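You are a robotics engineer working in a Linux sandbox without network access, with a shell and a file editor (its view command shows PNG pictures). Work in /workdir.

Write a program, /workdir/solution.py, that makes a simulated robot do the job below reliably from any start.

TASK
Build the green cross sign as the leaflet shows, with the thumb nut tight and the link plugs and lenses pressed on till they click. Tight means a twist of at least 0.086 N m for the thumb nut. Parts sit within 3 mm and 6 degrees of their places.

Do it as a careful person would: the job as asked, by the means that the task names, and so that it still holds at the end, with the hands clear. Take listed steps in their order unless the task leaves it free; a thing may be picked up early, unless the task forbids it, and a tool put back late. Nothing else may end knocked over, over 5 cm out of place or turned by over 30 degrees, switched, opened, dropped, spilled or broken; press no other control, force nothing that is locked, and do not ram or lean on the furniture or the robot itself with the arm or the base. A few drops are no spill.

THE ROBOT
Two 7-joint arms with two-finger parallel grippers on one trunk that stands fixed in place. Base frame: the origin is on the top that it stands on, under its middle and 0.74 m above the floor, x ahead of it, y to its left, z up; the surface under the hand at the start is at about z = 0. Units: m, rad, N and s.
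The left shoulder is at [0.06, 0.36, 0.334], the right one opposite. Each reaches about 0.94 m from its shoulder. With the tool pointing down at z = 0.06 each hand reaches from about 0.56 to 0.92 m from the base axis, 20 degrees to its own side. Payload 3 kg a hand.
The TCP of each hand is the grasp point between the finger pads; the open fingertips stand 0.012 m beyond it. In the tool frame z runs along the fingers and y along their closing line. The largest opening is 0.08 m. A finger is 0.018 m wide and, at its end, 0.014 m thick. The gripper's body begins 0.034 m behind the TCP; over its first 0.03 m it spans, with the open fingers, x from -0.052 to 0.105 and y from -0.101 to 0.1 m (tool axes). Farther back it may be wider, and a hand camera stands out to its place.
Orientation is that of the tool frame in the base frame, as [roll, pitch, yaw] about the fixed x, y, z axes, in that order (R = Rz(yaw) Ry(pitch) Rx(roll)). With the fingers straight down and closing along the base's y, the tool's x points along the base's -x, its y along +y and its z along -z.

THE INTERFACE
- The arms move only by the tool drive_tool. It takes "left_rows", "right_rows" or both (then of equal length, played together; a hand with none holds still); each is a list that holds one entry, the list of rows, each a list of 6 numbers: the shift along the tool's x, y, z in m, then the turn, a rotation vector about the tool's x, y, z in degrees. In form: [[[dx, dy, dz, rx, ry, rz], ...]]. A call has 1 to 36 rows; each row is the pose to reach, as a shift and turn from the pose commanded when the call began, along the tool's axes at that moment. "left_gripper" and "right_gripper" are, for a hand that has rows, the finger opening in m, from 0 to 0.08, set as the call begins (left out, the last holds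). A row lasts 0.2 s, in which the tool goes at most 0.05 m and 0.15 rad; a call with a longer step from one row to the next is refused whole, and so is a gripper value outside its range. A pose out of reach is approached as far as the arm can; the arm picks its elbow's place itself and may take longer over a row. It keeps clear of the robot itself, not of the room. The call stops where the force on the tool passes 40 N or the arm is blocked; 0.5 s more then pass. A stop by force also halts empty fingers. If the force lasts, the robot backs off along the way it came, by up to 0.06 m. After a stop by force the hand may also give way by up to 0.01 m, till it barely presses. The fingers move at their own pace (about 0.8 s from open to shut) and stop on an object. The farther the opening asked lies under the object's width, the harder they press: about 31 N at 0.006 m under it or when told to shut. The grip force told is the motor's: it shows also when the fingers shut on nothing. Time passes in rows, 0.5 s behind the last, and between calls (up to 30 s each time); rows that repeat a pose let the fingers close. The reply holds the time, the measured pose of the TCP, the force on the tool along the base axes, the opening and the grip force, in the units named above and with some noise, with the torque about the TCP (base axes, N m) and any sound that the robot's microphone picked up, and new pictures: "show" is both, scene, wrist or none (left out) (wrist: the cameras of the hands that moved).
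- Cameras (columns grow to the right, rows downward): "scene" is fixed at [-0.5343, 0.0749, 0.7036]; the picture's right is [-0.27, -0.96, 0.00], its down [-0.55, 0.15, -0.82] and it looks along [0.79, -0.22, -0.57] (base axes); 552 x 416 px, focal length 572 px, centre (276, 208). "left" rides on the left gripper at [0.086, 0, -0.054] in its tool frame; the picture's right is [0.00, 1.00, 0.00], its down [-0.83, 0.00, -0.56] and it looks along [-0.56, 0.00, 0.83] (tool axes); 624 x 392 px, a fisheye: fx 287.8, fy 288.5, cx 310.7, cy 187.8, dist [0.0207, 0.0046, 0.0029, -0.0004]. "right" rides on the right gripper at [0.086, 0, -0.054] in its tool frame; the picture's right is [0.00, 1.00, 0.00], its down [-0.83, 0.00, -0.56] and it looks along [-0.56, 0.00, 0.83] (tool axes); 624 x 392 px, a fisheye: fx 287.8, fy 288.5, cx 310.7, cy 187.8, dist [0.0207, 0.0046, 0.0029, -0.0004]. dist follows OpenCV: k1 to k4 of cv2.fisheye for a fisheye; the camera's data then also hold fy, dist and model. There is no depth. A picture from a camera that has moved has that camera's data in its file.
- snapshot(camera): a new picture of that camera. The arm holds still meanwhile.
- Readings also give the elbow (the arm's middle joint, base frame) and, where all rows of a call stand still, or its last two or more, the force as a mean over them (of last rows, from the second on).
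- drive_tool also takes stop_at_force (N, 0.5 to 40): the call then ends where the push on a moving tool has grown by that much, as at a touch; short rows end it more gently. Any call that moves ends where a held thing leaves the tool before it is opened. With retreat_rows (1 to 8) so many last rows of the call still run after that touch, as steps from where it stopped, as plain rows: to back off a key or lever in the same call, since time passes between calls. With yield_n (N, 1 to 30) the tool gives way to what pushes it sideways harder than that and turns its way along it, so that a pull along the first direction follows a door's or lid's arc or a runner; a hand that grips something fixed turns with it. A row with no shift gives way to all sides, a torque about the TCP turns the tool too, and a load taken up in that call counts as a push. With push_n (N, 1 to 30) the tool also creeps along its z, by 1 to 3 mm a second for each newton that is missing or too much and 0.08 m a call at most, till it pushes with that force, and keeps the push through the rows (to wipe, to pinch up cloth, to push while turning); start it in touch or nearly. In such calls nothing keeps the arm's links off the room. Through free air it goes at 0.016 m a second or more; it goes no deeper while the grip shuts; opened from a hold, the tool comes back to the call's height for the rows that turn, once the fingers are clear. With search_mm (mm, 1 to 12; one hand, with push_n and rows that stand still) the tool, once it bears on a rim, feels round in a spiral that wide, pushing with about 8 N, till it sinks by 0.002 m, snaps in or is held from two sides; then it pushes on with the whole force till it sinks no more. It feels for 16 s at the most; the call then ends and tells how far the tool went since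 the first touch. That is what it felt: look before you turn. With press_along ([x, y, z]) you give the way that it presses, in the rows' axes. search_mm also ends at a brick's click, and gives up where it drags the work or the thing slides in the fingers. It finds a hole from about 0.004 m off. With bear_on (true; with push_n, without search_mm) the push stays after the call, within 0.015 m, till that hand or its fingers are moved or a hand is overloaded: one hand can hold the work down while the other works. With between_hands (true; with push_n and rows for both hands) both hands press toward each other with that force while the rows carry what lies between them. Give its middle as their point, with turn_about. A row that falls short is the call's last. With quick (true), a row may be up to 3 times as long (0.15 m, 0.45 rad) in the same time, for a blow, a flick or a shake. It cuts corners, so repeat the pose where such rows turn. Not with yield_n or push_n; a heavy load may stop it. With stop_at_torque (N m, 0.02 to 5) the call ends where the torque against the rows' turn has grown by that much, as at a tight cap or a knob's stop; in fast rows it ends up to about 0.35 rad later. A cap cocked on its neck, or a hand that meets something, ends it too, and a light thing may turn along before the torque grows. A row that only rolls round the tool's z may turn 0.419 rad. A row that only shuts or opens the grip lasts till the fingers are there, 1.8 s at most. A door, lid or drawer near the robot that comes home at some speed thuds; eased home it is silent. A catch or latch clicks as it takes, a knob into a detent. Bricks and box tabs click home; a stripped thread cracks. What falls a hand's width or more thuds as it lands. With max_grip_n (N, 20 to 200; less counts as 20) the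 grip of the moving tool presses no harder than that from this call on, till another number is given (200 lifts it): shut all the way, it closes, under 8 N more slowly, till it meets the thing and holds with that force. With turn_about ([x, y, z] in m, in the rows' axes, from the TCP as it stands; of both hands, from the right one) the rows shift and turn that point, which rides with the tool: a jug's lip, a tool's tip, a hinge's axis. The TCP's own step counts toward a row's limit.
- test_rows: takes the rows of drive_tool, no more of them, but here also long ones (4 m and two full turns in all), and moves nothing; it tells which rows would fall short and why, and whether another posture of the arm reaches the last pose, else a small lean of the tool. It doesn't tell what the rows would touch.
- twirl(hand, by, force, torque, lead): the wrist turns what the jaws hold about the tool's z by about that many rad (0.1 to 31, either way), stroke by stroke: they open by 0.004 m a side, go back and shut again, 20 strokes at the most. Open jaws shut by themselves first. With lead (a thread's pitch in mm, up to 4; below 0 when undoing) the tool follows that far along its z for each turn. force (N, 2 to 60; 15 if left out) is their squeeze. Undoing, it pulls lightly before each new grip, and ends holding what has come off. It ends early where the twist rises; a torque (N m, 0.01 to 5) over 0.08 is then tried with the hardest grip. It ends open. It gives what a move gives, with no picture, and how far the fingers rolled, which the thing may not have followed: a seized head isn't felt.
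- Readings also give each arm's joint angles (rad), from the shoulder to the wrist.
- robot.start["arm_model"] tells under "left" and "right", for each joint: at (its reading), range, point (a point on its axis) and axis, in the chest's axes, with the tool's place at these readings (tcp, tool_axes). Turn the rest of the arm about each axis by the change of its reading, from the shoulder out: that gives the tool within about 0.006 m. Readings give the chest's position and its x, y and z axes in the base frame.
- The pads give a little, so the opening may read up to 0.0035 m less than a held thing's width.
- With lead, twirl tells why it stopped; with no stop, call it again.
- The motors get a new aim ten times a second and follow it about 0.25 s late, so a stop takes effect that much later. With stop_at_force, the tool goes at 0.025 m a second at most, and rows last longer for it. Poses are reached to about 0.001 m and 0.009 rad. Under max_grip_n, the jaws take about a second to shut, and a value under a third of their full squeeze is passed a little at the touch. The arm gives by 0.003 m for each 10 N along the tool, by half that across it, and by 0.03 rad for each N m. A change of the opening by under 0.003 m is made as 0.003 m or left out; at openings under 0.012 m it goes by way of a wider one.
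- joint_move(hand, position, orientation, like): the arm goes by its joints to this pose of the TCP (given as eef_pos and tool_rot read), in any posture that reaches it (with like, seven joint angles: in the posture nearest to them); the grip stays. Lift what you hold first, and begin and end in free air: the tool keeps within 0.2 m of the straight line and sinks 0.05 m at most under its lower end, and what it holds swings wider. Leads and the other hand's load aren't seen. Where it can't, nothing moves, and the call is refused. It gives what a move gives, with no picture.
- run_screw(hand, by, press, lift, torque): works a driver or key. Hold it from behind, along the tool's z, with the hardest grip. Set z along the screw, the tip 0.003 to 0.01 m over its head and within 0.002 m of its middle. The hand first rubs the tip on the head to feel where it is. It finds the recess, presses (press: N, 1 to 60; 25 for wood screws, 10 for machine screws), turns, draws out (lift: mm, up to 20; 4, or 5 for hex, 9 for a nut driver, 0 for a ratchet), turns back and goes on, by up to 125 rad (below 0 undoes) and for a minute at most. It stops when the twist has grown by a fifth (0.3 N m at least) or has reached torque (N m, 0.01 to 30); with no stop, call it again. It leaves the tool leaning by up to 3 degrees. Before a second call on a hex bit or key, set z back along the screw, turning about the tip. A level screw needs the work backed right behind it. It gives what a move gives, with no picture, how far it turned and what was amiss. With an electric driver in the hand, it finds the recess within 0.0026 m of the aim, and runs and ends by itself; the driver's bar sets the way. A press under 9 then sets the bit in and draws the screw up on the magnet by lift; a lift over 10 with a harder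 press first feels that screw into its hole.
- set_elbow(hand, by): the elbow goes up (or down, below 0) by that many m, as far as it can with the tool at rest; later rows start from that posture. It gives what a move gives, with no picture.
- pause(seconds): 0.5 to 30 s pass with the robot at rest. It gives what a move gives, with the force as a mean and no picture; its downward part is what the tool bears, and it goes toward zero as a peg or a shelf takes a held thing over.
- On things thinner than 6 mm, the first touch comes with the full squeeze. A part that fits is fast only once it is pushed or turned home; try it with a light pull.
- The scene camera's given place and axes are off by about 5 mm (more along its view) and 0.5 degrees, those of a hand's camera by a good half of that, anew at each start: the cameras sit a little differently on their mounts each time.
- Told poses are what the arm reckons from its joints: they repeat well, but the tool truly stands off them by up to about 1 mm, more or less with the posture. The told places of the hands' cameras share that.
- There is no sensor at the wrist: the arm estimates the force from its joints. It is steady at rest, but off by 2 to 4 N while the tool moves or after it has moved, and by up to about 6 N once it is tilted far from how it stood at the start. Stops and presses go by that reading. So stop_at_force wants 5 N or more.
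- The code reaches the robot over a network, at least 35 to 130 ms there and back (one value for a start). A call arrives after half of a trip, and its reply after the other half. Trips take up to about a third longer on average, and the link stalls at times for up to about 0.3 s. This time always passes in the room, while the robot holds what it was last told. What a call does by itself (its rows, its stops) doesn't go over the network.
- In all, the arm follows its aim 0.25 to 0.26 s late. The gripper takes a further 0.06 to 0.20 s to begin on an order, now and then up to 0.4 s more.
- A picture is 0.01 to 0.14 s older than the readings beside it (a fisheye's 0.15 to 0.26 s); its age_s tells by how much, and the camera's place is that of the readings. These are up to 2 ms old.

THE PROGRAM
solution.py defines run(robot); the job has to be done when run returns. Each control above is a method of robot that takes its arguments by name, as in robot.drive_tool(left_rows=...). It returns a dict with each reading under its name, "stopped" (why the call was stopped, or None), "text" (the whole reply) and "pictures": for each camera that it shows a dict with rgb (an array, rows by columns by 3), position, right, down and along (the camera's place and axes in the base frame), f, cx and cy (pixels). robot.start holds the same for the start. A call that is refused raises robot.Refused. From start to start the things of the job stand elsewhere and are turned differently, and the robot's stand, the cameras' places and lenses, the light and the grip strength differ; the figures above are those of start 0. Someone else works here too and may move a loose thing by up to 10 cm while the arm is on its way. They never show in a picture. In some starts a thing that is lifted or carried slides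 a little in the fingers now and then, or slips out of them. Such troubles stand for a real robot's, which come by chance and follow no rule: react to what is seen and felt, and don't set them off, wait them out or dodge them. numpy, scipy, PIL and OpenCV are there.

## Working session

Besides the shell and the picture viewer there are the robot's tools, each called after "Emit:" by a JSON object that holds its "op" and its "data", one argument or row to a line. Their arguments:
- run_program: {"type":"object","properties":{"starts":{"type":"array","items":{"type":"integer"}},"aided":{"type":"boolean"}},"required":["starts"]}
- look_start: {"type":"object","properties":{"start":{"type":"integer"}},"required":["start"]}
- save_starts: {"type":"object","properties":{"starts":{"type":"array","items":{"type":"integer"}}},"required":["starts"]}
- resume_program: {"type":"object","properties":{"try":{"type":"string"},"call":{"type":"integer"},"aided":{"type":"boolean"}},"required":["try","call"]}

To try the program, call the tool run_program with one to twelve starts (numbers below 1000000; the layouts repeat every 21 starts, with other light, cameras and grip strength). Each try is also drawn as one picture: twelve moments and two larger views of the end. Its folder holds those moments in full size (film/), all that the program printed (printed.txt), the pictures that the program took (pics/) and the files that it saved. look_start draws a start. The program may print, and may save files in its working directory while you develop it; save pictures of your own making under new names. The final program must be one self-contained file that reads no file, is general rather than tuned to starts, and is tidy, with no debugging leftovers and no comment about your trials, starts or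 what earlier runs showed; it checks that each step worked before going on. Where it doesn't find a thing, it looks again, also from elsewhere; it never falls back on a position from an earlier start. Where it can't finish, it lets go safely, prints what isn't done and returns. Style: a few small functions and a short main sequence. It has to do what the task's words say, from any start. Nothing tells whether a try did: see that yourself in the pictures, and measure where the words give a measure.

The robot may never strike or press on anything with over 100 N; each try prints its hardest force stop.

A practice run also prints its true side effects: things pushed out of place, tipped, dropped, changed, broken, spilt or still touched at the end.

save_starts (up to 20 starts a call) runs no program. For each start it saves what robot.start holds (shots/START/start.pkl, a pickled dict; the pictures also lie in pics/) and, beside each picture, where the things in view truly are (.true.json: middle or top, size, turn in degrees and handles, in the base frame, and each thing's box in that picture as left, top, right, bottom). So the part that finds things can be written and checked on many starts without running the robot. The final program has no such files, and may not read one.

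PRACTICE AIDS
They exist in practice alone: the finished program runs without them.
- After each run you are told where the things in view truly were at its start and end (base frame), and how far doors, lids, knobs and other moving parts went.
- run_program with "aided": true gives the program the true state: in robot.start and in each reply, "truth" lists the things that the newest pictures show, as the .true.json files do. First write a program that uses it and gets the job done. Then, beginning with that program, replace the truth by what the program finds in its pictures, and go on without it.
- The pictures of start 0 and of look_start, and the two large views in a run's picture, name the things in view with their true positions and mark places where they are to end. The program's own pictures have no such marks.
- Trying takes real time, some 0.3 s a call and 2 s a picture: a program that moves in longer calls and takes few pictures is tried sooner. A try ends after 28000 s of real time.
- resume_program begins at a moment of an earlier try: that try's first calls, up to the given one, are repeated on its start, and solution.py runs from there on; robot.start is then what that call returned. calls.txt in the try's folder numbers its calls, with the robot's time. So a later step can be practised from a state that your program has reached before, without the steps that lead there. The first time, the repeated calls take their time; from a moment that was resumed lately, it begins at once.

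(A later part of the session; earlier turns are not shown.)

```bash
cd /workdir && wc -l src/*.py && cat src/a_geom.py src/b_arm.py src/c_things.py
```

```text
  113 src/a_geom.py
  169 src/b_arm.py
  123 src/c_things.py
  213 src/d_vision.py
   42 src/dev.py
  226 src/e_bench.py
  146 src/f_cell.py
  221 src/g_plan.py
  404 src/h_skills.py
 1657 total
"""Builds the green cross sign: driver block, thumb nut, light modules, link plugs, lenses.

Poses are 4 x 4 matrices in the base frame, lengths in m and angles in rad, unless a name says otherwise.
"""
import itertools
from contextlib import contextmanager, suppress
from dataclasses import dataclass, replace
from functools import cached_property

import cv2
import numpy as np
from scipy import ndimage
from scipy.sparse.csgraph import dijkstra
from scipy.spatial.distance import cdist
from scipy.spatial.transform import Rotation

MM = 0.001
DEG = np.pi / 180


class Setback(Exception):
    """A step did not work; it may be tried again."""


class Mishap(Setback):
    """A part has got away near this place, and may now lie any way up."""

    def __init__(self, message, kind, place):
        super().__init__(message)
        self.kind, self.place = kind, place


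# ---------------------------------------------------------------- geometry

def shift(x=0.0, y=0.0, z=0.0):
    pose = np.eye(4)
    pose[:3, 3] = x, y, z
    return pose


def turn(axes, angles):
    pose = np.eye(4)
    pose[:3, :3] = Rotation.from_euler(axes, angles).as_matrix()
    return pose


def to_pose(step):
    """The pose of a shift and a rotation vector."""
    pose = shift(*step[:3])
    pose[:3, :3] = Rotation.from_rotvec(step[3:]).as_matrix()
    return pose


def step_between(a, b):
    """The shift and rotation vector from pose a to pose b, in the axes of a."""
    relative = inv(a) @ b
    return np.r_[relative[:3, 3], Rotation.from_matrix(relative[:3, :3]).as_rotvec()]


def near(a, b, distance, angle):
    step = step_between(a, b)
    return norm(step[:3]) < distance and norm(step[3:]) < angle


def apply(pose, points):
    return points @ np.swapaxes(pose[..., :3, :3], -1, -2) + pose[..., None, :3, 3]


def norm(vectors):
    return np.sqrt(np.einsum("...i,...i", vectors, vectors))


def unit(vectors):
    return vectors / (norm(vectors)[..., None] + 1e-12)


def line(a, b, stride=0.03):
    """Evenly spaced poses after a, up to b."""
    step = step_between(a, b)
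    count = int(max(norm(step[:3]) / stride, norm(step[3:]) / 0.12)) + 1
    return [a @ to_pose(step * i / count) for i in range(1, count + 1)]


def rod(a, b, radius):
    """Balls (x, y, z, radius) that fill a capsule."""
    a, b = np.array(a, float), np.array(b, float)
    count = int(np.ceil(norm(b - a) / radius * 1.2)) + 1
    return np.c_[np.linspace(a, b, count), np.full(count, radius)]


def moved(pose, balls):
    centres = apply(pose, balls[:, :3])
    return np.concatenate([centres, np.broadcast_to(balls[:, 3:], centres.shape[:-1] + (1,))], -1)


def gap_to_balls(balls, others):
    batches = np.array_split(balls.reshape(-1, 4), balls.size // 4000 + 1)
    gaps = [(cdist(batch[:, :3], others[:, :3]) - others[:, 3]).min(1) - batch[:, 3] for batch in batches]
    return np.concatenate(gaps).reshape(balls.shape[:-1])


def outside_by(beyond):
    """The signed distance from a shape, given how far a point lies beyond each pair of its faces."""
    return norm(np.maximum(beyond, 0)) + np.minimum(beyond.max(-1), 0)


def gap_to_box(balls, box):
    pose, size = box
    return outside_by(abs(apply(inv(pose), balls[..., :3])) - np.asarray(size) / 2) - balls[..., 3]


inv = np.linalg.inv
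DOWN = turn("y", np.pi)


# ---------------------------------------------------------------- the robot

MAST = np.vstack([rod((0, 0, 0.015), (0, 0, 0.03), 0.05), rod((-0.15, -0.05, 0.72), (-0.15, 0.05, 0.72), 0.07),
                  *[rod((-0.006, y, 0.1), (-0.138, y, 0.7), 0.026) for y in (-0.012, 0.012)],
                  *[rod((-0.08, y, 0.098), (0.058, y, 0.098), 0.018) for y in (-0.015, 0.015)]])
PALM = np.vstack([rod((0, -0.072, -0.069), (0, 0.072, -0.069), 0.033),
                  *[rod((x, -0.087, -0.048), (x, 0.087, -0.048), 0.015) for x in (-0.006, 0.006)],
                  rod((0, -0.065, -0.125), (0, 0.065, -0.125), 0.026),
                  rod((-0.033, 0, -0.07), (-0.033, 0, -0.06), 0.024),
                  rod((0.04, 0, -0.085), (0.093, 0, -0.069), 0.021)])
FINGER = np.vstack([*[rod((-0.006, y, z), (0.006, y, z), 0.0035) for y in (0.0035, 0.011) for z in (0.0085, 0.003, -0.003)],
                    *[rod((-0.005, y, z), (0.005, y, z), 0.0065) for y, z in ((0.009, -0.009), (0.015, -0.016), (0.021, -0.023), (0.021, -0.031))],
                    list(itertools.product((-0.008, 0.008), (0.001, 0.013), (0.011, 0.003), [0.001]))])


def hand_balls(opening, kind=None, grip=None):
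    """The hand, and with a kind also the part that it holds; the grip is that part's pose in the tool frame."""
    finger = FINGER + [0, opening / 2, 0, 0]
    balls = [PALM, finger, finger * [1, -1, 1, 1]]
    if kind:
        x, y, _ = kind.size / 2 - (radius := kind.size[2] / 2) * 0.8
        balls += [moved(grip, rod((-x, side, 0), (x, side, 0), radius)) for side in (-y, y)]
    return np.vstack(balls)


class Arm:
    """One arm: its kinematics, its latest readings and its controls."""

    def __init__(self, robot, side):
        self.robot, self.side = robot, side
        model, chest = robot.start["arm_model"][side], np.array(robot.start["chest position"])
        self.zero, self.limits = np.array(model["at"]), np.array(model["range"])
        self.points, self.axes = model["point"] + chest, unit(np.array(model["axis"]))
        self.tool = shift(*(model["tcp"] + chest))
        self.tool[:3, :3] = Rotation.from_matrix(np.transpose(model["tool_axes"])).as_matrix()
        self.shapes = self.link_shapes()
        self.mount, self.part, self.grip, self.clicked = np.eye(4), None, None, False
        self.read(robot.start)
        self.aim = self.pose

    def link_shapes(self):
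        """Balls for the foot and the six links before the hand, in the posture of the arm model."""
        shoulder, _, upper, elbow, wrist, _, flange = self.points
        up, rise, out = np.array([0, 0, 1.0]), unit(upper - shoulder), self.tool[:3, 2]
        fore = self.axes[4] * np.sign(self.axes[4] @ (wrist - elbow))
        a2, a4, a6 = self.axes[1::2]
        rods = [[(shoulder - 0.32 * up, shoulder - 0.32 * up - [0.08, 0, 0], 0.075),
                 *[(shoulder - [0, side * 0.078, 0.33], shoulder - [0.13, side * 0.055, 0.33], 0.019) for side in (-1, 1)],
                 (shoulder - 0.26 * up, shoulder - 0.27 * up - [0.06, 0, 0], 0.069),
                 (shoulder - 0.22 * up, shoulder - 0.14 * up, 0.06)],
                [(shoulder - 0.1 * up - 0.03 * a2, shoulder - 0.07 * a2, 0.06),
                 (shoulder - 0.03 * a2, shoulder + 0.03 * a2, 0.06)],
                [(shoulder + 0.07 * a2, shoulder + 0.1 * rise + 0.03 * a2, 0.06),
                 (shoulder + 0.14 * rise, shoulder + 0.23 * rise, 0.06)],
                [(upper - 0.06 * rise + 0.02 * a4, elbow + 0.06 * a4, 0.055),
                 (elbow - 0.02 * a4, elbow + 0.02 * a4, 0.055)],
                [(elbow - 0.06 * a4, wrist - 0.3 * fore - 0.01 * a4, 0.055),
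                 (wrist - 0.27 * fore, wrist - 0.21 * fore, 0.056)],
                [(wrist - 0.2 * fore - 0.03 * a6, wrist - 0.13 * fore - 0.08 * a6, 0.04),
                 (wrist - 0.1 * fore - 0.085 * a6, wrist - 0.09 * a6, 0.037), (wrist - 0.08 * a6, wrist, 0.05)],
                [(flange - 0.035 * out, flange - 0.15 * out, 0.048)]]
        return [np.vstack([rod(*r) for r in link]) for link in rods]

    def links(self, postures):
        """How the foot and each link have moved from the arm model, for each posture."""
        turns = Rotation.from_rotvec(((postures - self.zero)[..., None] * self.axes).reshape(-1, 3))
        turns = turns.as_matrix().reshape(-1, 7, 3, 3)
        frames = np.tile(np.eye(4), (len(turns), 8, 1, 1))
        frames[:, 1:, :3, :3] = turns
        frames[:, 1:, :3, 3] = self.points - (turns @ self.points[..., None])[..., 0]
        for i in range(1, 8):
            frames[:, i] = frames[:, i - 1] @ frames[:, i]
        return frames

    def balls(self, postures, hand=None):
        """For the foot, each link and the hand: its balls in each posture."""
        frames = self.links(postures)
        hand = hand_balls(self.width, self.part and self.part.kind, self.grip) if hand is None else hand
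        return [moved(frames[:, i], shape) for i, shape in enumerate(self.shapes + [moved(self.tool, hand)])]

    def jacobian(self, postures):
        frames = self.links(postures)
        tool = frames[:, 7] @ self.tool
        axes = (frames[:, 1:, :3, :3] @ self.axes[..., None])[..., 0]
        points = (frames[:, 1:, :3, :3] @ self.points[..., None])[..., 0] + frames[:, 1:, :3, 3]
        return tool, np.concatenate([np.cross(axes, tool[:, None, :3, 3] - points), 0.3 * axes], 2)

    def solve(self, pose, postures):
        """The postures next to the given ones that put the tool at the pose, and which of them get there."""
        for attempt in range(25):
            tool, slopes = self.jacobian(postures)
            twist = Rotation.from_matrix(pose[..., :3, :3] @ np.swapaxes(tool[:, :3, :3], 1, 2)).as_rotvec()
            error = np.c_[pose[..., :3, 3] - tool[:, :3, 3], 0.3 * twist]
            if abs(error).max() < 1e-4 or attempt > 12 and (norm(error) < 1e-4).sum() > 5:
                break
            damped = np.swapaxes(slopes, 1, 2) @ slopes + 1e-4 * np.eye(6)
            change = (slopes @ np.linalg.solve(damped, error[..., None]))[..., 0]
            change /= np.maximum(1, abs(change).max(1, keepdims=True) / 0.4)
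            postures = np.clip(postures + change, *self.limits.T)
        return postures, norm(error) < 0.5 * MM

    def seeds(self, pose):
        """Postures of many kinds from which to solve for the pose."""
        way = pose[:3, 3] - 0.2 * pose[:3, 2] - self.points[0]
        bearing = np.arctan2(way[1], way[0]) * self.axes[0, 2]
        return np.array([[bearing + swing, 0.4, -swing, 2.3, roll, 0.7, spin] for swing in (-1.3, -0.6, 0, 0.6, 1.3)
                         for roll in (-1.5, 0, 1.5) for spin in (-2.7, -0.8, 1.1)])

    def read(self, reply):
        self.pose = shift(*reply[f"{self.side}_eef_pos"]) @ turn("xyz", reply[f"{self.side}_tool_rot"])
        self.posture = np.array(reply[f"{self.side}_joint angles"])
        self.width = reply[f"{self.side}_width"]
        self.clicked |= any(sound in str(reply.get("heard")) for sound in ("snap", "click"))
        return reply

    def rows(self, poses):
        rows = [step_between(self.aim, pose) / [1, 1, 1, DEG, DEG, DEG] for pose in poses]
        return {f"{self.side}_rows": [np.array(rows).tolist()]}

    def drive(self, poses, opening=None, **options):
        if opening is not None:
            options[f"{self.side}_gripper"] = float(np.clip(opening, 0, 0.08))
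        reply = self.read(self.robot.drive_tool(**self.rows(poses), **options))
        on_course = norm(self.pose[:3, 3] - poses[-1][:3, 3]) < 2 * MM
        self.aim = poses[-1] if on_course and not reply["stopped"] and "push_n" not in options else self.pose
        self.check_load(reply)
        return reply

    def move(self, pose, stride=0.02):
        for _ in range(2):
            if self.drive(line(self.aim, pose, stride))["stopped"] or near(self.pose, pose, 3 * MM, 2 * DEG):
                break
        if not near(self.pose, pose, 6 * MM, 3 * DEG):
            raise Setback(f"the {self.side} hand did not get to {pose[:3, 3].round(2)}")

    def set_fingers(self, opening):
        self.drive([self.aim], opening)

    def joint_move(self, pose, posture):
        """Tells whether the robot took the order."""
        with suppress(self.robot.Refused):
            angles = Rotation.from_matrix(pose[:3, :3]).as_euler("xyz")
            reply = self.read(self.robot.joint_move(hand=self.side, position=pose[:3, 3].tolist(),
                                                    orientation=angles.tolist(), like=posture.tolist()))
            self.aim = self.pose if reply["stopped"] else pose
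            self.check_load(reply)
            return True

    def swing(self, start, goal):
        """Goes from one posture to another and tells if it got there.

        It goes in pieces that are nearly straight, since for a wide arc the robot picks a way of its own.
        """
        first, middle, pose = self.jacobian(np.linspace(start, goal, 3))[0]
        if norm((first + pose - 2 * middle)[:3, 3]) > 0.06 or not self.joint_move(pose, goal):
            if abs(goal - start).max() > 0.3:
                return self.swing(start, (start + goal) / 2) and self.swing((start + goal) / 2, goal)
            poses = line(self.aim, pose, 0.02)
            if "fall short" not in self.robot.test_rows(**self.rows(poses))["text"]:
                self.drive(poses)
        return near(self.pose, pose, 6 * MM, 3 * DEG) and abs(self.posture - goal).max() < 0.4

    def check_load(self, reply):
        if self.part and (self.width < 8 * MM or "left the tool" in str(reply["stopped"])):
            lost, self.part = self.part, None
            self.set_fingers(self.width + 0.01)
            raise Mishap(f"a {lost.kind.name} slipped out of the fingers", lost.kind, self.pose[:3, 3])


# ---------------------------------------------------------------- the things

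AFAR = 0.6
LATTICE = np.stack(np.meshgrid(*[np.linspace(-0.5, 0.5, 15)] * 3), -1).reshape(-1, 3)


def solid(size, centre=(0, 0, 0)):
    """The corners of a cuboid that is given in mm."""
    return np.unique(np.array(list(itertools.product((-0.5, 0.5), repeat=3))) * size + centre, axis=0) * MM


def rounded(size, radius):
    """Points round a cuboid with rounded edges that is given in mm."""
    ball = unit(np.array(list(itertools.product((-1, 0, 1), repeat=3)))) * radius * MM
    return (solid(np.array(size) - 2 * radius)[:, None] + ball).reshape(-1, 3)


def disc(diameter, x, y, *heights):
    """Points round a level disc or an upright cylinder that is given in mm."""
    return np.array([(x + diameter / 2 * np.cos(a), y + diameter / 2 * np.sin(a), z)
                     for a in np.arange(16) * np.pi / 8 for z in heights]) * MM


def quarter_turns(count=4):
    return [turn("z", 2 * np.pi * i / count) for i in range(count)]


def fourfold(tint, points):
    return [(tint, apply(quarter, points)) for quarter in quarter_turns()]


def lens_body(length):
    return [("green", np.vstack([solid((length, 54, 39.5), (0, 0, -1.25)), solid((length - 5, 49, 0), (0, 0, 21))])),
            ("dark", solid((length - 4, 50, 0), (0, 0, -21))), (None, solid((length - 4, 50, 0), (0, 0, 18)))]


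@dataclass(eq=False)
class Kind:
    """A kind of thing, about its middle: z is up and x points away from the stud once it is fitted."""
    name: str
    size: np.ndarray
    symmetry: int
    shapes: list

    @property
    def mark(self):
        """The tint by which it stands out."""
        return "white" if self is MODULE else self.shapes[0][0]

    @cached_property
    def body(self):
        """Points that fill the thing."""
        lattice = LATTICE[norm(LATTICE[:, :2]) < 0.51] if self is NUT else LATTICE
        return np.vstack([apply(box, lattice * size) for box, size in Part(self, np.eye(4)).boxes])


@dataclass(eq=False)
class Part:
    """A thing of the kit. Its lead is how many more votes it has for this way round than for any other."""
    kind: Kind
    pose: np.ndarray
    match: float = 1.0
    seen_from: float = AFAR
    lead: float = 0.0
    tumbled: bool = False
    fitted: bool = False
    misfits: int = 0

    @property
    def place(self):
        return self.pose[:3, 3]

    @property
    def credit(self):
        return 2 * self.fitted + self.tumbled + self.match

    @property
    def boxes(self):
        pins = [(self.pose @ shift(x, 0, -9.5 * MM), (4 * MM, 4 * MM, 9 * MM)) for x in (-14 * MM, 14 * MM)]
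        return [(self.pose, self.kind.size)] + pins * (self.kind is PLUG)

    def turned_like(self, model):
        """Of the poses in which the part looks the same, the one next to the model."""
        twins = [self.pose @ same for same in quarter_turns(self.kind.symmetry)]
        return min(twins, key=lambda twin: norm(step_between(model, twin)[3:]))

    def lies_at(self, pose):
        return near(self.turned_like(pose), pose, 8 * MM, 15 * DEG)


DRIVER = Kind("driver block", np.array([40, 40, 12]) * MM, 4,
              [("black", solid((40, 40, 12))), *fourfold("brass", disc(8.4, 14.5, 0, 6)),
               *[shape for z in (-6, 6) for shape in [(None, solid((40, 40, 0), (0, 0, z))), ("dark", disc(6.8, 0, 0, z)),
                                                      *fourfold("dark", disc(4.6, 13.5, 13.5, z))]]])
NUT = Kind("thumb nut", np.array([16, 16, 14]) * MM, 72,
           [("brass", disc(16, 0, 0, -7, 7)), *[("dark", disc(6.4, 0, 0, z)) for z in (-7, 7)]])
MODULE = Kind("light module", np.array([70, 26, 12]) * MM, 1,
              [("grey", solid((70, 26, 12))), *[("white", solid((70, 26, 0), (0, 0, z))) for z in (-6, 6)],
               ("red", disc(10.4, -28, 0, 6.3)), *[("dark", disc(5.6, x, 0, z)) for x in (-11, 27) for z in (-6, 6)],
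               *[("yellow", disc(9, x, y, 6.3)) for x in (-0.5, 16.3) for y in (-6.2, 6.2)]])
PLUG = Kind("link plug", np.array([37, 12, 10]) * MM, 2,
            [("red", rounded((37, 12, 10), 0.8)),
             *[(None, np.vstack([disc(3.8, x, 0, -6, -11), disc(2, x, 0, -13.3)])) for x in (-14, 14)]])
SQUARE_LENS = Kind("square lens", np.array([54, 54, 42]) * MM, 4,
                   [*lens_body(54), *fourfold("gap", solid((0, 18, 31), (-27, 0, -5.5)))])
LONG_LENS = Kind("long lens", np.array([84, 54, 42]) * MM, 1, [*lens_body(84), ("gap", solid((0, 18, 31), (-42, 0, -5.5)))])
PLUG_BLOCK = Kind("plug block", np.array([52, 144, 12]) * MM, 2,
                  [("wood", solid((52, 144, 12))), *[("dark", disc(5.6, x, y, 6)) for x in (-14, 14) for y in (-54, -18, 18, 54)]])
BOARD = Kind("base", np.array([270, 270, 12]) * MM, 4,
             [("grey", solid((232, 62, 4), (0, 0, 8))), ("grey", solid((62, 232, 4), (0, 0, 8))),
              *fourfold("dark", disc(8, 114.5, 114.5, 6.3))])
LEAFLET = Kind("leaflet", np.array([420, 4, 297]) * MM, 1, [("white", solid((420, 0, 297), (0, -2, 0)))])
RACK = Kind("rack of another kit", np.array([234, 58, 84]) * MM, 2, [("light", solid((226, 7, 0), (0, y, 42))) for y in (-22, 22)])
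ON_ITS_STAND = shift(z=5 * MM) @ turn("x", -30 * DEG) @ shift(0, 2 * MM, 148.5 * MM)
KIT = {DRIVER: 1, NUT: 1, MODULE: 4, PLUG: 4, SQUARE_LENS: 1, LONG_LENS: 4}
NUT_PITCH, NUT_TWIST = 1 * MM, 0.13
CLICKING = PLUG, SQUARE_LENS, LONG_LENS
SEATS = {DRIVER: (0, 22), NUT: (0, 35), MODULE: (70.5, 22), PLUG: (28.5, 34), SQUARE_LENS: (0, 32), LONG_LENS: (70.5, 32)}
FLIPS_FROM_END_SIDE_BACK = {DRIVER: (1, 1, 2), NUT: (1, 1, 2), MODULE: (2, 1, 2), PLUG: (1, 0, 1),
                            SQUARE_LENS: (1, 1, 2), LONG_LENS: (1, 2, 2)}
CUBE_TURNS = [to_pose(np.r_[0, 0, 0, vector]).round() for vector in Rotation.create_group("O").as_rotvec()]
```

```bash
cd /workdir && cat src/d_vision.py src/e_bench.py
```

```text
# ---------------------------------------------------------------- seeing

def ramp(values, low, high):
    return np.clip((values - low) / (high - low), 0, 1)


def tints(rgb):
    """For each colour that matters, how well each pixel has it."""
    r, g, b = np.moveaxis(np.log(rgb + 4), 2, 0)
    yellow = 2 * g - r - b
    for _ in range(2):
        yellow -= np.median(yellow[(abs(yellow) < 0.12) & (g > 3)])
    table = float(np.median(np.append((r - b)[(abs(yellow) < 0.06) & (abs(r - b - 0.56) < 0.22) & (g < 4.8)], 0.5)))
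    found = {"green": ramp(np.minimum(g - r, g - b), 0.1, 0.35), "yellow": g - b,
             "red": np.maximum(ramp(r - g, 0.45, 0.9), ramp(np.minimum(-yellow, r - g), 0.06, 0.22) * ramp(g, 3.6, 4.2)),
             "grey": ramp(abs(r - b), table - 0.1, table - 0.33),
             "wood": ramp(yellow + ramp(g, 5.1, 6.5), 0.05, 0.13) * (r > g - 0.1)}
    return {**found, "any": np.clip(sum(found.values()), 0, 1), "dark": -g, "light": ramp(g - cv2.GaussianBlur(g, (0, 0), 6), -0.2, 0.4),
            "white": found["grey"] * ramp(g, 4.2, 4.9), "black": found["grey"] * ramp(g, 4.7, 4.2),
            "brass": ramp(g - b, 0.3, 0.75) * (r > g - 0.1), "gap": 1 - found["green"] * ramp(g, 2.4, 3.4)}


class View:
    """A picture of a hand camera. The balls are those of the robot, which hides what lies behind them."""

    def __init__(self, arm, picture, balls):
        self.arm, self.told = arm, shift(*picture["position"])
        axes = np.transpose([picture["right"], picture["down"], picture["along"]])
        self.told[:3, :3] = Rotation.from_matrix(axes).as_matrix()
        self.focal, self.centre = np.array([picture["f"], picture["fy"]]), np.array([picture["cx"], picture["cy"]])
        self.distortion = [*picture["dist"][::-1], 1]
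        self.rgb = cv2.GaussianBlur(picture["rgb"].astype(np.float32), (0, 0), 0.8)
        self.tints = tints(self.rgb)
        self.free = np.zeros(self.rgb.shape[:2], np.float32)
        self.free[3:-3, 3:-3] = 9
        self.free *= norm(np.indices(self.free.shape).T[..., ::-1] - self.centre).T < 1.07 * self.focal[0]
        distances = norm(balls[:, :3] - self.eye)
        for i in np.argsort(-distances):
            middle = self.project(balls[i:i + 1, :3])[0]
            if norm(middle - self.centre) < 1.3 * self.focal[0] and distances[i] > 1.5 * balls[i, 3]:
                radius = self.focal[0] * np.arcsin(balls[i, 3] / distances[i]) + 4
                cv2.circle(self.free, middle.round().astype(int).tolist(), int(radius), distances[i] - balls[i, 3], -1)

    @property
    def pose(self):
        return self.told @ self.arm.mount

    @property
    def eye(self):
        return self.pose[:3, 3]

    def remoteness(self, pose):
        """The distance to a place on the table; it counts the more, the flatter the place is seen."""
        return norm(pose[:3, 3] - self.eye) ** 2 / self.eye[2]

    def pixels(self, rays):
        aside = np.hypot(rays[..., 0], rays[..., 1]) + 1e-12
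        angle = np.arctan2(aside, rays[..., 2])
        return self.centre + self.focal * rays[..., :2] * (angle * np.polyval(self.distortion, angle ** 2) / aside)[..., None]

    def project(self, points):
        return self.pixels(apply(inv(self.pose), points))

    def sees(self, points, boxes=()):
        """Which points lie in the picture with neither the robot nor one of the boxes in front of them."""
        seen = sample(self.free, self.project(points), cv2.INTER_NEAREST) > norm(points - self.eye)
        for pose, size in boxes:
            eye, half = apply(inv(pose), self.eye), np.asarray(size) / 2 - 0.3 * MM
            rays = apply(inv(pose), points) - eye + 1e-12
            middle, reach = -eye / rays, half / abs(rays)
            seen &= np.maximum((middle - reach).max(-1), 0) > np.minimum((middle + reach).min(-1), 1)
        return seen


def sample(image, pixels, how=cv2.INTER_LINEAR):
    places = pixels.reshape(len(pixels), -1, 2).astype(np.float32)
    return cv2.remap(image, places, None, how).reshape(pixels.shape[:-1] + image.shape[2:])


def outline(view, corners):
    """Points along the outline of a convex shape as the view has it, and the outward way there in the picture."""
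    rays = corners - view.eye
    facing = Rotation.align_vectors([[0, 0, 1]], [rays.mean(0)])[0].apply(rays)
    rim = corners[cv2.convexHull((1000 * facing[:, :2] / facing[:, 2:]).astype(np.float32), returnPoints=False)[:, 0]]
    rim = np.vstack([rim, rim[:1]])
    run = np.r_[0, np.cumsum(norm(np.diff(view.project(rim), axis=0)))]
    marks = (np.arange(count := int(run[-1] / 4) + 1) + 0.5) * run[-1] / count
    behind, points, ahead = [np.stack([np.interp(marks + lead, run, axis) for axis in rim.T], 1) for lead in (-1, 0, 1)]
    return points, unit(view.project(ahead) - view.project(behind))[:, ::-1] * [1, -1]


def edge_offsets(view, tint, pixels, outward, reach):
    """How many pixels outward the tint ends at each of the pixels; NaN where it has no edge within reach."""
    steps = np.arange(-reach - 2.5, reach + 2.6, 0.5)
    across = pixels[:, None] + outward[:, None] * steps[:, None]
    colour, steps = sample(view.rgb, across), steps[4:-4]
    shade = sample(view.tints[tint], across) if tint else 0.6 * np.log(colour + 20)
    drop, slope = shade[:, :-8] - shade[:, 8:], norm(colour[:, 3:-5] - colour[:, 5:-3])
    drop = drop if tint else norm(drop)
    before, here, after = slope[:, :-2], slope[:, 1:-1], slope[:, 2:]
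    offsets = steps[1:-1] + 0.25 * (before - after) / np.minimum(before - 2 * here + after, -1e-6)
    merit = drop[:, 1:-1] * (drop[:, 1:-1] > 0.18) * (here > before) * (here >= after) / (1 + (steps[1:-1] / reach) ** 2)
    return np.where(merit.max(1) > 0, offsets[np.arange(len(pixels)), merit.argmax(1)], np.nan)


def edges(view, kind, pose, reach, boxes=()):
    """The outline points of a thing that are in sight, the outward ways, the offsets of the edges, the share in sight."""
    found, share = [], None
    for tint, corners in kind.shapes:
        points, outward = outline(view, apply(pose, corners))
        seen = view.sees(points, [*boxes, (pose, kind.size)] if found else boxes)
        if kind in (SQUARE_LENS, LONG_LENS) and pose[2, 2] < 0.5:
            seen |= view.sees(points, boxes) & ~view.sees(points, [(pose @ shift(z=-0.022), kind.size - [0.004, 0.004, 0.041])])
        seen &= min(cv2.minAreaRect(view.project(points).astype(np.float32))[1]) > 2
        share = share if found else seen.mean()
        found.append(np.c_[points, outward, edge_offsets(view, tint, view.project(points), outward, reach)][seen])
    found = np.vstack(found)
    return found[:, :3], found[:, 3:5], found[:, 5], share


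def shortfall(view, to_camera, points, outward, offsets):
    """By how many pixels the outline points miss their edges when they are brought to the camera in this way."""
    gone = view.pixels(apply(to_camera, points)) - view.project(points)
    return ((gone * outward).sum(1) - offsets)[np.isfinite(offsets)]


def best_change(misses, so_far, spread, scale):
    """The change of the unknowns that makes the misses (pixels) small; stray misses count little."""
    now = misses(np.zeros(len(spread)))
    slopes = np.stack([(misses(1e-6 * nudge) - now) / 1e-6 for nudge in np.eye(len(spread))], 1)
    change = np.zeros(len(spread))
    for width in np.geomspace(3 * scale, scale, 8):
        weighted = slopes.T / (1 + ((now + slopes @ change) / width) ** 2) ** 2
        change = -np.linalg.solve(weighted @ slopes + np.diag(spread ** -2.0), weighted @ now + so_far / spread ** 2)
    return change


def fit(views, kind, pose, spread, boxes=(), axes=np.eye(3), reaches=(8, 4, 2)):
    """Moves the pose till the thing's outlines lie on edges. The spread (mm, degrees) is its freedom along the axes."""
    spread, so_far, frame = np.array(spread) * [MM, MM, MM, DEG, DEG, DEG], np.zeros(6), pose.copy()
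    frame[:3, :3] = axes
    for reach in reaches:
        found = [(view, *edges(view, kind, pose, reach, boxes)[:3]) for view in views]

        def misses(change):
            motion = frame @ to_pose(change) @ inv(frame)
            return np.concatenate([shortfall(view, inv(view.pose) @ motion, *rest) for view, *rest in found])

        change = best_change(misses, so_far, spread, 0.3 * reach)
        pose, so_far = frame @ to_pose(change) @ inv(frame) @ pose, so_far + change
    return pose


def calibrate(arms, views, base):
    """Finds how the cameras sit on the hands, and with that the pose of the base, from views of it."""
    spread = np.array([10, 10, 0.01, 0.01, 0.01, 50] + [3, 3, 3, 6, 6, 6] * 2) * MM
    so_far = np.concatenate([np.zeros(6)] + [step_between(np.eye(4), arm.mount) for arm in arms])
    for reach in (20, 12, 6, 3, 2):
        found = [(view, *edges(view, BOARD, base, reach)[:3]) for view in views]

        def misses(change):
            motion, slips = base @ to_pose(change[:6]) @ inv(base), dict(zip(arms, change[6:].reshape(2, 6)))
            return np.concatenate([shortfall(view, to_pose(-slips[view.arm]) @ inv(view.pose) @ motion, *rest)
                                   for view, *rest in found])

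        change = best_change(misses, so_far, spread, 0.5 * reach)
        base, so_far = base @ to_pose(change[:6]), so_far + change
        for arm, slip in zip(arms, change[6:].reshape(2, 6)):
            arm.mount = arm.mount @ to_pose(slip)
    return base


def agreement(view, kind, pose, boxes=()):
    """The share of a thing's outlines that the picture bears out, the votes for it, and the share that is in sight."""
    *_, offsets, share = edges(view, kind, pose, 2, boxes)
    hits = (abs(offsets) < 1.2).sum()
    return hits / (len(offsets) + 1), hits - 0.3 * len(offsets), share


def ground_grid(centre, half, cell):
    steps = np.arange(-round(half / cell), round(half / cell) + 1) * cell
    return np.stack(np.meshgrid(centre[0] + steps, centre[1] + steps, [0.0], indexing="ij"), -1)[:, :, 0]


def ground_map(views, tint, grid, heights):
    """Seen from above: where a column can stand that has the tint at all these heights in all views."""
    ground = np.full(grid.shape[:2], np.nan)
    for view, height in itertools.product(views, heights):
        points = grid + [0, 0, height]
        pixels = view.project(points)
        seen = sample(view.free, pixels, cv2.INTER_NEAREST) > norm(points - view.eye)
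        ground = np.fmin(ground, cv2.GaussianBlur(np.where(seen, sample(view.tints[tint], pixels), np.nan), (3, 3), 0))
    return np.nan_to_num(ground)


def matches(ground, grid, inside, around, yaws, least):
    """Poses with their scores where the map is full within the inside rectangles (x, y, length, width) and empty around."""
    cell = grid[1, 0, 0] - grid[0, 0, 0]
    local, scores = ground_grid((0, 0), norm(np.array(around[2:])) / 2 + norm(np.array(around[:2])), cell), []
    for yaw in yaws:
        *inner, outer = [ramp((abs(apply(turn("z", -yaw), local)[..., :2] - rect[:2]) - np.array(rect[2:]) / 2).max(-1),
                              cell / 2, -cell / 2) for rect in (*inside, around)]
        inner = np.max(inner, 0)
        scores.append(cv2.filter2D(ground, -1, inner / inner.sum() - (outer - inner) / (outer - inner).sum()))
    best, yaw = np.max(scores, 0), yaws[np.argmax(scores, 0)]
    poses = []
    while best.max() > least and len(poses) < 8:
        peak = np.unravel_index(best.argmax(), best.shape)
        poses.append((shift(*grid[peak]) @ turn("z", yaw[peak]), best[peak]))
        best[norm(grid - grid[peak]) < 0.6 * max(inside[0][2:])] = 0
    return poses


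# ---------------------------------------------------------------- what stands where

SLIDING, TUMBLING, SEATING = (8, 8, 0.01, 0.01, 0.01, 15), (8, 8, 8, 10, 10, 15), (0.5, 0.5, 2, 0.5, 0.5, 1)


def ways_to_lie(kind, extent):
    """The different turns in which a thing of this kind takes up that extent."""
    ways = []
    for way in CUBE_TURNS:
        known = any(np.allclose(way @ same, other) for same in quarter_turns(min(kind.symmetry, 4)) for other in ways)
        if np.allclose(abs(way[:3, :3]) @ kind.size, extent, atol=2.5 * MM) and not known:
            ways.append(way)
    return ways


def resting(kind, way):
    """The pose of a thing that lies on the ground in this way."""
    return shift(z=abs(way[2, :3]) @ kind.size / 2) @ way


def flips_left(kind, pose):
    """How often a part that lies like this has to be tipped over before it can be taken for fitting."""
    return FLIPS_FROM_END_SIDE_BACK[kind][abs(pose[2, :3]).argmax()] * bool(pose[2, 2] < abs(pose[2, :2]).max())


def squared(pose, direction):
    """The pose turned about its middle till one of its faces looks in that direction."""
    face = max([*pose[:3, :3].T, *-pose[:3, :3].T], key=lambda normal: normal @ direction)
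    return to_pose(np.r_[pose[:3, 3], Rotation.align_vectors([direction], [face])[0].as_rotvec()]) @ shift(*-pose[:3, 3]) @ pose


class Bench:
    """All that is known of the things on the table."""

    def __init__(self):
        self.base = self.leaflet = self.block = self.rack = None
        self.fixtures, self.parts = [(shift(0.8, 0, 0.14), (1, 2, 0.28))], []

    def boxes(self, but=None):
        return self.fixtures + [box for part in self.parts if part is not but for box in part.boxes]

    def floor(self, points):
        """The height of what a part lies on at these points."""
        decks = [(self.base, BOARD.size)] + [(self.base @ quarter @ shift(z=11 * MM), (0.218, 0.047, 8 * MM))
                                             for quarter in quarter_turns()[:2]]
        decks += [(self.block, PLUG_BLOCK.size)] * (self.block is not None)
        return np.max([(abs(apply(inv(pose), points)[..., :2]) < np.array(size[:2]) / 2).all(-1) * (pose[2, 3] + size[2] / 2)
                       for pose, size in decks], 0)

    def settled(self, kind, pose):
        """The pose in which a part comes to rest that is let go like this."""
        way = squared(shift(*-pose[:3, 3]) @ pose, (0, 0, 1))
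        return shift(*pose[:2, 3], self.floor(pose[None, :3, 3])[0]) @ resting(kind, way)

    def find_fixtures(self, views):
        grid = ground_grid((0.42, -0.22), 0.54, 3 * MM)
        anything, level = ground_map(views, "any", grid, [0.01]), (10, 10, 0.01, 0.01, 0.01, 3)

        def best(kind, feet, lift):
            poses = [fit(views, kind, foot @ lift, level) for foot, _ in feet]
            votes = [sum(agreement(view, kind, pose)[1] for view in views) for pose in poses]
            return poses[np.argmax(votes)] if poses else None

        if self.base is None:
            bars = [(0, 0, 0.232, 0.062), (0, 0, 0.062, 0.232)]
            self.base = best(BOARD, matches(ground_map(views, "grey", grid, [0.016]), grid, bars, (0, 0, *BOARD.size[:2]),
                                            np.arange(0, 90, 3) * DEG, 0.45), shift(z=6 * MM))
        self.leaflet = best(LEAFLET, matches(anything, grid, [(0, 0.04, 0.42, 0.08)], (0, 0.0325, 0.46, 0.095),
                                             np.arange(-150, -9, 3) * DEG, 0.45), ON_ITS_STAND)
        self.block = best(PLUG_BLOCK, matches(anything, grid, [(0, 0, 0.052, 0.144)], (0, 0, 0.072, 0.164),
                                              np.arange(0, 180, 5) * DEG, 0.4), shift(z=6 * MM))
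        if self.base is None or self.leaflet is None:
            raise Setback("the base and the leaflet are not both in sight")
        edges_on_top = np.mean([ground_map([view], "light", grid, RACK.size[2:]) for view in views if view.eye[2] > 0.3], 0)
        self.rack = best(RACK, matches(edges_on_top, grid, [(0, y, 0.226, 0.009) for y in (-0.022, 0.022)],
                                       (0, 0, 0.25, 0.08), np.arange(-180, 0, 1.5) * DEG, 0.06), shift(z=RACK.size[2] / 2))
        self.list_fixtures()

    def list_fixtures(self):
        prop = self.leaflet @ inv(ON_ITS_STAND) @ shift(0, 0.17, 0.13), (0.42, 0.05, 0.26)
        stud = self.base @ shift(z=0.022), (0.006, 0.006, 0.032)
        self.fixtures = [(self.base, BOARD.size), (self.leaflet, LEAFLET.size), prop, stud]
        for quarter in quarter_turns():
            self.fixtures += [(self.base @ quarter @ shift(0.065, 0, 0.004), (0.13, 0.062, 0.012)),
                              (self.base @ quarter @ shift(0.055, 0, 0.009), (0.11, 0.047, 0.012)),
                              (self.base @ quarter @ shift(0.0785, 0, 0.015), (0.043, 0.005, 0.018))]
        self.fixtures += [(self.block, PLUG_BLOCK.size)] * (self.block is not None)
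        if self.rack is not None:
            self.fixtures += [(self.rack @ shift(0, 0.025), RACK.size + [0, 0.05, 0.004]),
                              (self.rack @ shift(0, 0, -0.025), (0.172, 0.096, 0.032)),
                              (self.rack @ shift(0, 0.1, -0.025), (0.34, 0.2, 0.032))]

    def gaps(self, balls, but=None):
        """How far each ball is from the table and from all that stands on it."""
        flat = balls.reshape(-1, 4)
        low, high = (flat[:, :3] - flat[:, 3:]).min(0), (flat[:, :3] + flat[:, 3:]).max(0)
        near = [(pose, size) for pose, size in self.boxes(but)
                if norm(pose[:3, 3].clip(low, high) - pose[:3, 3]) < 0.8 * max(size) + 0.03]
        gaps = [flat[:, 2] - flat[:, 3]] + [gap_to_box(flat, box) for box in near]
        return np.min(gaps, 0).reshape(balls.shape[:-1])

    def loose(self, kind):
        return [part for part in self.parts if part.kind is kind and not part.fitted]

    def wanted(self, kind):
        return KIT[kind] - sum(part.kind is kind and part.fitted for part in self.parts)

    def free_seats(self, newcomer):
        radius, height = np.array(SEATS[kind := newcomer.kind]) * MM
        seats = [self.base @ quarter @ shift(radius, 0, height) for quarter in quarter_turns()[:KIT[kind]]]
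        taken = [part.place for part in self.parts if part.fitted and part.kind is kind]
        taken += [point for part in self.loose(kind) if part is not newcomer for point in apply(part.pose, part.kind.body)]
        return [seat for seat in seats if all(gap_to_box(np.insert(np.reshape(taken, (-1, 3)), 3, 0, 1), (seat, kind.size)) > 0)]

    def lying(self, view, kind, extent, foot):
        """The part of this kind that agrees best with the picture where something of that extent stands."""
        boxes = self.fixtures + [part.boxes[0] for part in self.parts if part.fitted]
        ways = [way for way in ways_to_lie(kind, extent)
                if (way[2, 2] < 1 or foot[2, 3] > 0.01 if kind is PLUG else way[2, 2] == 1)]
        poses = [fit([view], kind, foot @ resting(kind, way), SLIDING, boxes, reaches=(5, 2)) for way in ways]
        verdicts = [agreement(view, kind, pose, boxes) for pose in poses]
        votes = [votes + 2 * way[2, 2] + sum(old.lead for old in self.loose(kind) if old.lies_at(pose))
                 for (_, votes, _), way, pose in zip(verdicts, ways, poses)]
        match, _, share = verdicts[chosen := np.argmax(votes)]
        return Part(kind, poses[chosen], match * min(1, share / 0.7), view.remoteness(foot), np.ptp(sorted(votes)[-2:]))

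    def spot(self, view, kind, extent):
        """The parts of this kind that the view shows lying with that extent."""
        height, tint, found = view.eye[2], kind.shapes[0][0], []
        grid = ground_grid(view.eye + 0.8 * height * view.pose[:3, 2], 0.06 + height, max(1.8 * MM, min(extent[:2]) / 14))
        grid[..., 2] = self.floor(grid)
        top = ground_map([view], kind.mark, grid, [extent[2]])
        ground = np.minimum(top, ground_map([view], tint, grid, [0.2 * extent[2]]) + 0.4 * (kind is MODULE))
        ground = ndimage.grey_closing(ground, 1 if tint == "green" else 5)
        yaws = np.arange(0, 90 if extent[0] == extent[1] else 180, 6) * DEG
        for foot, score in matches(ground, grid, [(0, 0, *extent[:2])], (0, 0, *extent[:2] + 0.012), yaws, 0.25):
            if view.sees(foot[None, :3, 3] + [0, 0, extent[2]], self.fixtures)[0]:
                found.append(self.lying(view, kind, extent, foot))
                found[-1].match = np.sqrt(found[-1].match * score)
        return found

    def notice(self, view):
        """Brings the list of loose parts up to date with a picture."""
        found = [part for kind in KIT if self.wanted(kind) for part in self.spot(view, kind, kind.size) if part.match > 0.44]
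        for old in [part for part in self.parts if not part.fitted]:
            again = next((new for new in found if new.kind is old.kind and norm(new.place - old.place) < 8 * MM), None)
            again = not old.tumbled and again
            if again and again.lies_at(old.pose) and again.seen_from * old.match > 1.2 * old.seen_from * again.match:
                again.match, old.lead = 0, again.lead
            elif again or not self.wanted(old.kind):
                old.match = 0
            elif view.remoteness(old.pose) < min(1.2 * old.seen_from, AFAR):
                pose = fit([view], old.kind, old.pose, SLIDING, self.boxes(old), reaches=(10, 5, 2))
                match, _, share = agreement(view, old.kind, pose, self.boxes(old))
                if share > 0.7:
                    old.pose, old.match = pose, min(old.match, match) * (match > 0.35)
        candidates, self.parts = sorted(self.parts + found, key=lambda part: -part.credit), []
        for part in candidates:
            core = np.array([[*part.place, 0.3 * min(part.kind.size)]])
            if part.fitted or part.match and all(gap_to_box(core, other.boxes[0]) > 0 for other in self.parts):
                self.parts.append(part)

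    def unexplained(self, view, kind):
        """The picture as 1 where it has this kind's tint, -1 where not, and 0 where a known thing accounts for the tint."""
        tint = kind.shapes[0][0]
        alike = [part.boxes[0] for part in self.parts if part.kind.shapes[0][0] == tint or tint not in ("green", "red")]
        room = np.ones_like(view.free)
        for pose, size in alike + [box for box in self.fixtures if box[1][2] > 0.03]:
            pixels = view.project(apply(pose, LATTICE[::7] * (np.array(size) + 3 * MM)))
            if len(pixels := pixels[norm(pixels - view.centre) < 1.3 * view.focal[0]]):
                cv2.fillConvexPoly(room, cv2.convexHull(pixels.astype(np.int32)), 0)
        return np.minimum(2 * view.tints[kind.mark] - 1, room)

    def traces(self, views, kind, centre, half):
        """The places within that square where the views show the tint of this kind and no known thing, the plainest first."""
        thickness, cell = min(kind.size), max(3 * MM, min(kind.size) / 8)
        grid = ground_grid(centre, half, cell)
        grid[..., 2] = self.floor(grid) + thickness / 2
        grid = grid[:, :, None] + np.outer(np.arange(0, 0.05, 2 * cell), [0, 0, 1])
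        total, count = 0, 1
        for view in views:
            seen = view.sees(grid)
            total, count = total + seen * sample(self.unexplained(view, kind), view.project(grid)), count + seen
        filled = np.maximum(total / count, 0)
        core, around = [ndimage.gaussian_filter(filled, (width / cell, width / cell, 0.5)) for width in (kind.size[1] / 3, kind.size[0] / 2)]
        scores = (core - around) * (1 - 4 * grid[..., 2])
        points, scores, places = grid[scores > 0.03], scores[scores > 0.03], []
        scores *= self.gaps(np.insert(points, 3, 0, 1)) > 0 if len(points) else 0
        while scores.any() and len(places) < 3:
            places.append(points[scores.argmax()])
            scores[norm((points - places[-1])[:, :2]) < 0.02 + kind.size[0] / 2] = 0
        return places

    def identify(self, views, kind, place):
        """The part of this kind that lies about there, whichever way up."""
        boxes = [box for box in self.boxes() if gap_to_box(np.array([[*place, 0.1]]), box) < 0]

        def judged(shape, pose, spread, reaches=(5, 3, 2)):
            pose = fit(views, shape, pose, spread, boxes, reaches=reaches)
            match, votes, share = np.transpose([agreement(view, shape, pose, boxes) for view in views])
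            gap = self.gaps(np.insert(apply(pose, kind.body[::7]), 3, 0, 1)).min() * (spread is not SEATING)
            merit = votes.sum() * (1 if spread is TUMBLING else 1.15) / (1 + min(1, (gap / 0.008) ** 2))
            return merit, match @ share / (share.sum() + 0.1), spread, pose

        def best(verdicts, count):
            return sorted(verdicts, key=lambda verdict: -verdict[0])[:count]

        plain, foot = replace(kind, shapes=kind.shapes[:3 if kind is MODULE else 1]), shift(*place[:2], self.floor(place[None])[0])
        starts = [foot @ yaw @ resting(kind, way) @ shift(along) for way in (np.eye(4), turn("x", np.pi / 2), turn("y", np.pi / 2))
                  for yaw in quarter_turns(16)[:8] for along in {0, 0.4 * np.ptp(kind.size[:2]), -0.4 * np.ptp(kind.size[:2])}]
        flat = best([judged(plain, start, SLIDING, (20, 12, 6, 3)) for start in starts], 6)
        seated = [(SEATING, seat) for seat in self.free_seats(Part(kind, foot)) if norm(seat[:3, 3] - place) < 0.08]
        starts = [shift(z=lift) @ pose for *_, pose in flat + seated for lift in (0.002, 0.012, 0.03)]
        starts += [to_pose(np.r_[place, vector]) for vector in Rotation.random(30, 0).as_rotvec()]
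        leaning = best([judged(plain, start, TUMBLING, (24, 16, 10, 6, 3)) for start in starts], 4)
        leaning = best([judged(plain, pose, TUMBLING, (14, 10, 6, 3)) for *_, pose in leaning], 2)
        fine = best([judged(kind, pose @ way, spread) for *_, spread, pose in flat[:2] + leaning + seated
                     for way in ways_to_lie(kind, kind.size)], None)
        votes, match, _, pose = fine[0]
        if kind is NUT:
            pose = max((pose @ end @ same for end in (DOWN, np.eye(4)) for same in quarter_turns(72)), key=lambda twin: twin[2, 0] + twin[2, 2])
        part = Part(kind, pose, match * (votes > 0), tumbled=True)
        part.lead = votes - max([0] + [others for others, *_, pose in fine if not part.lies_at(pose)])
        return part
```

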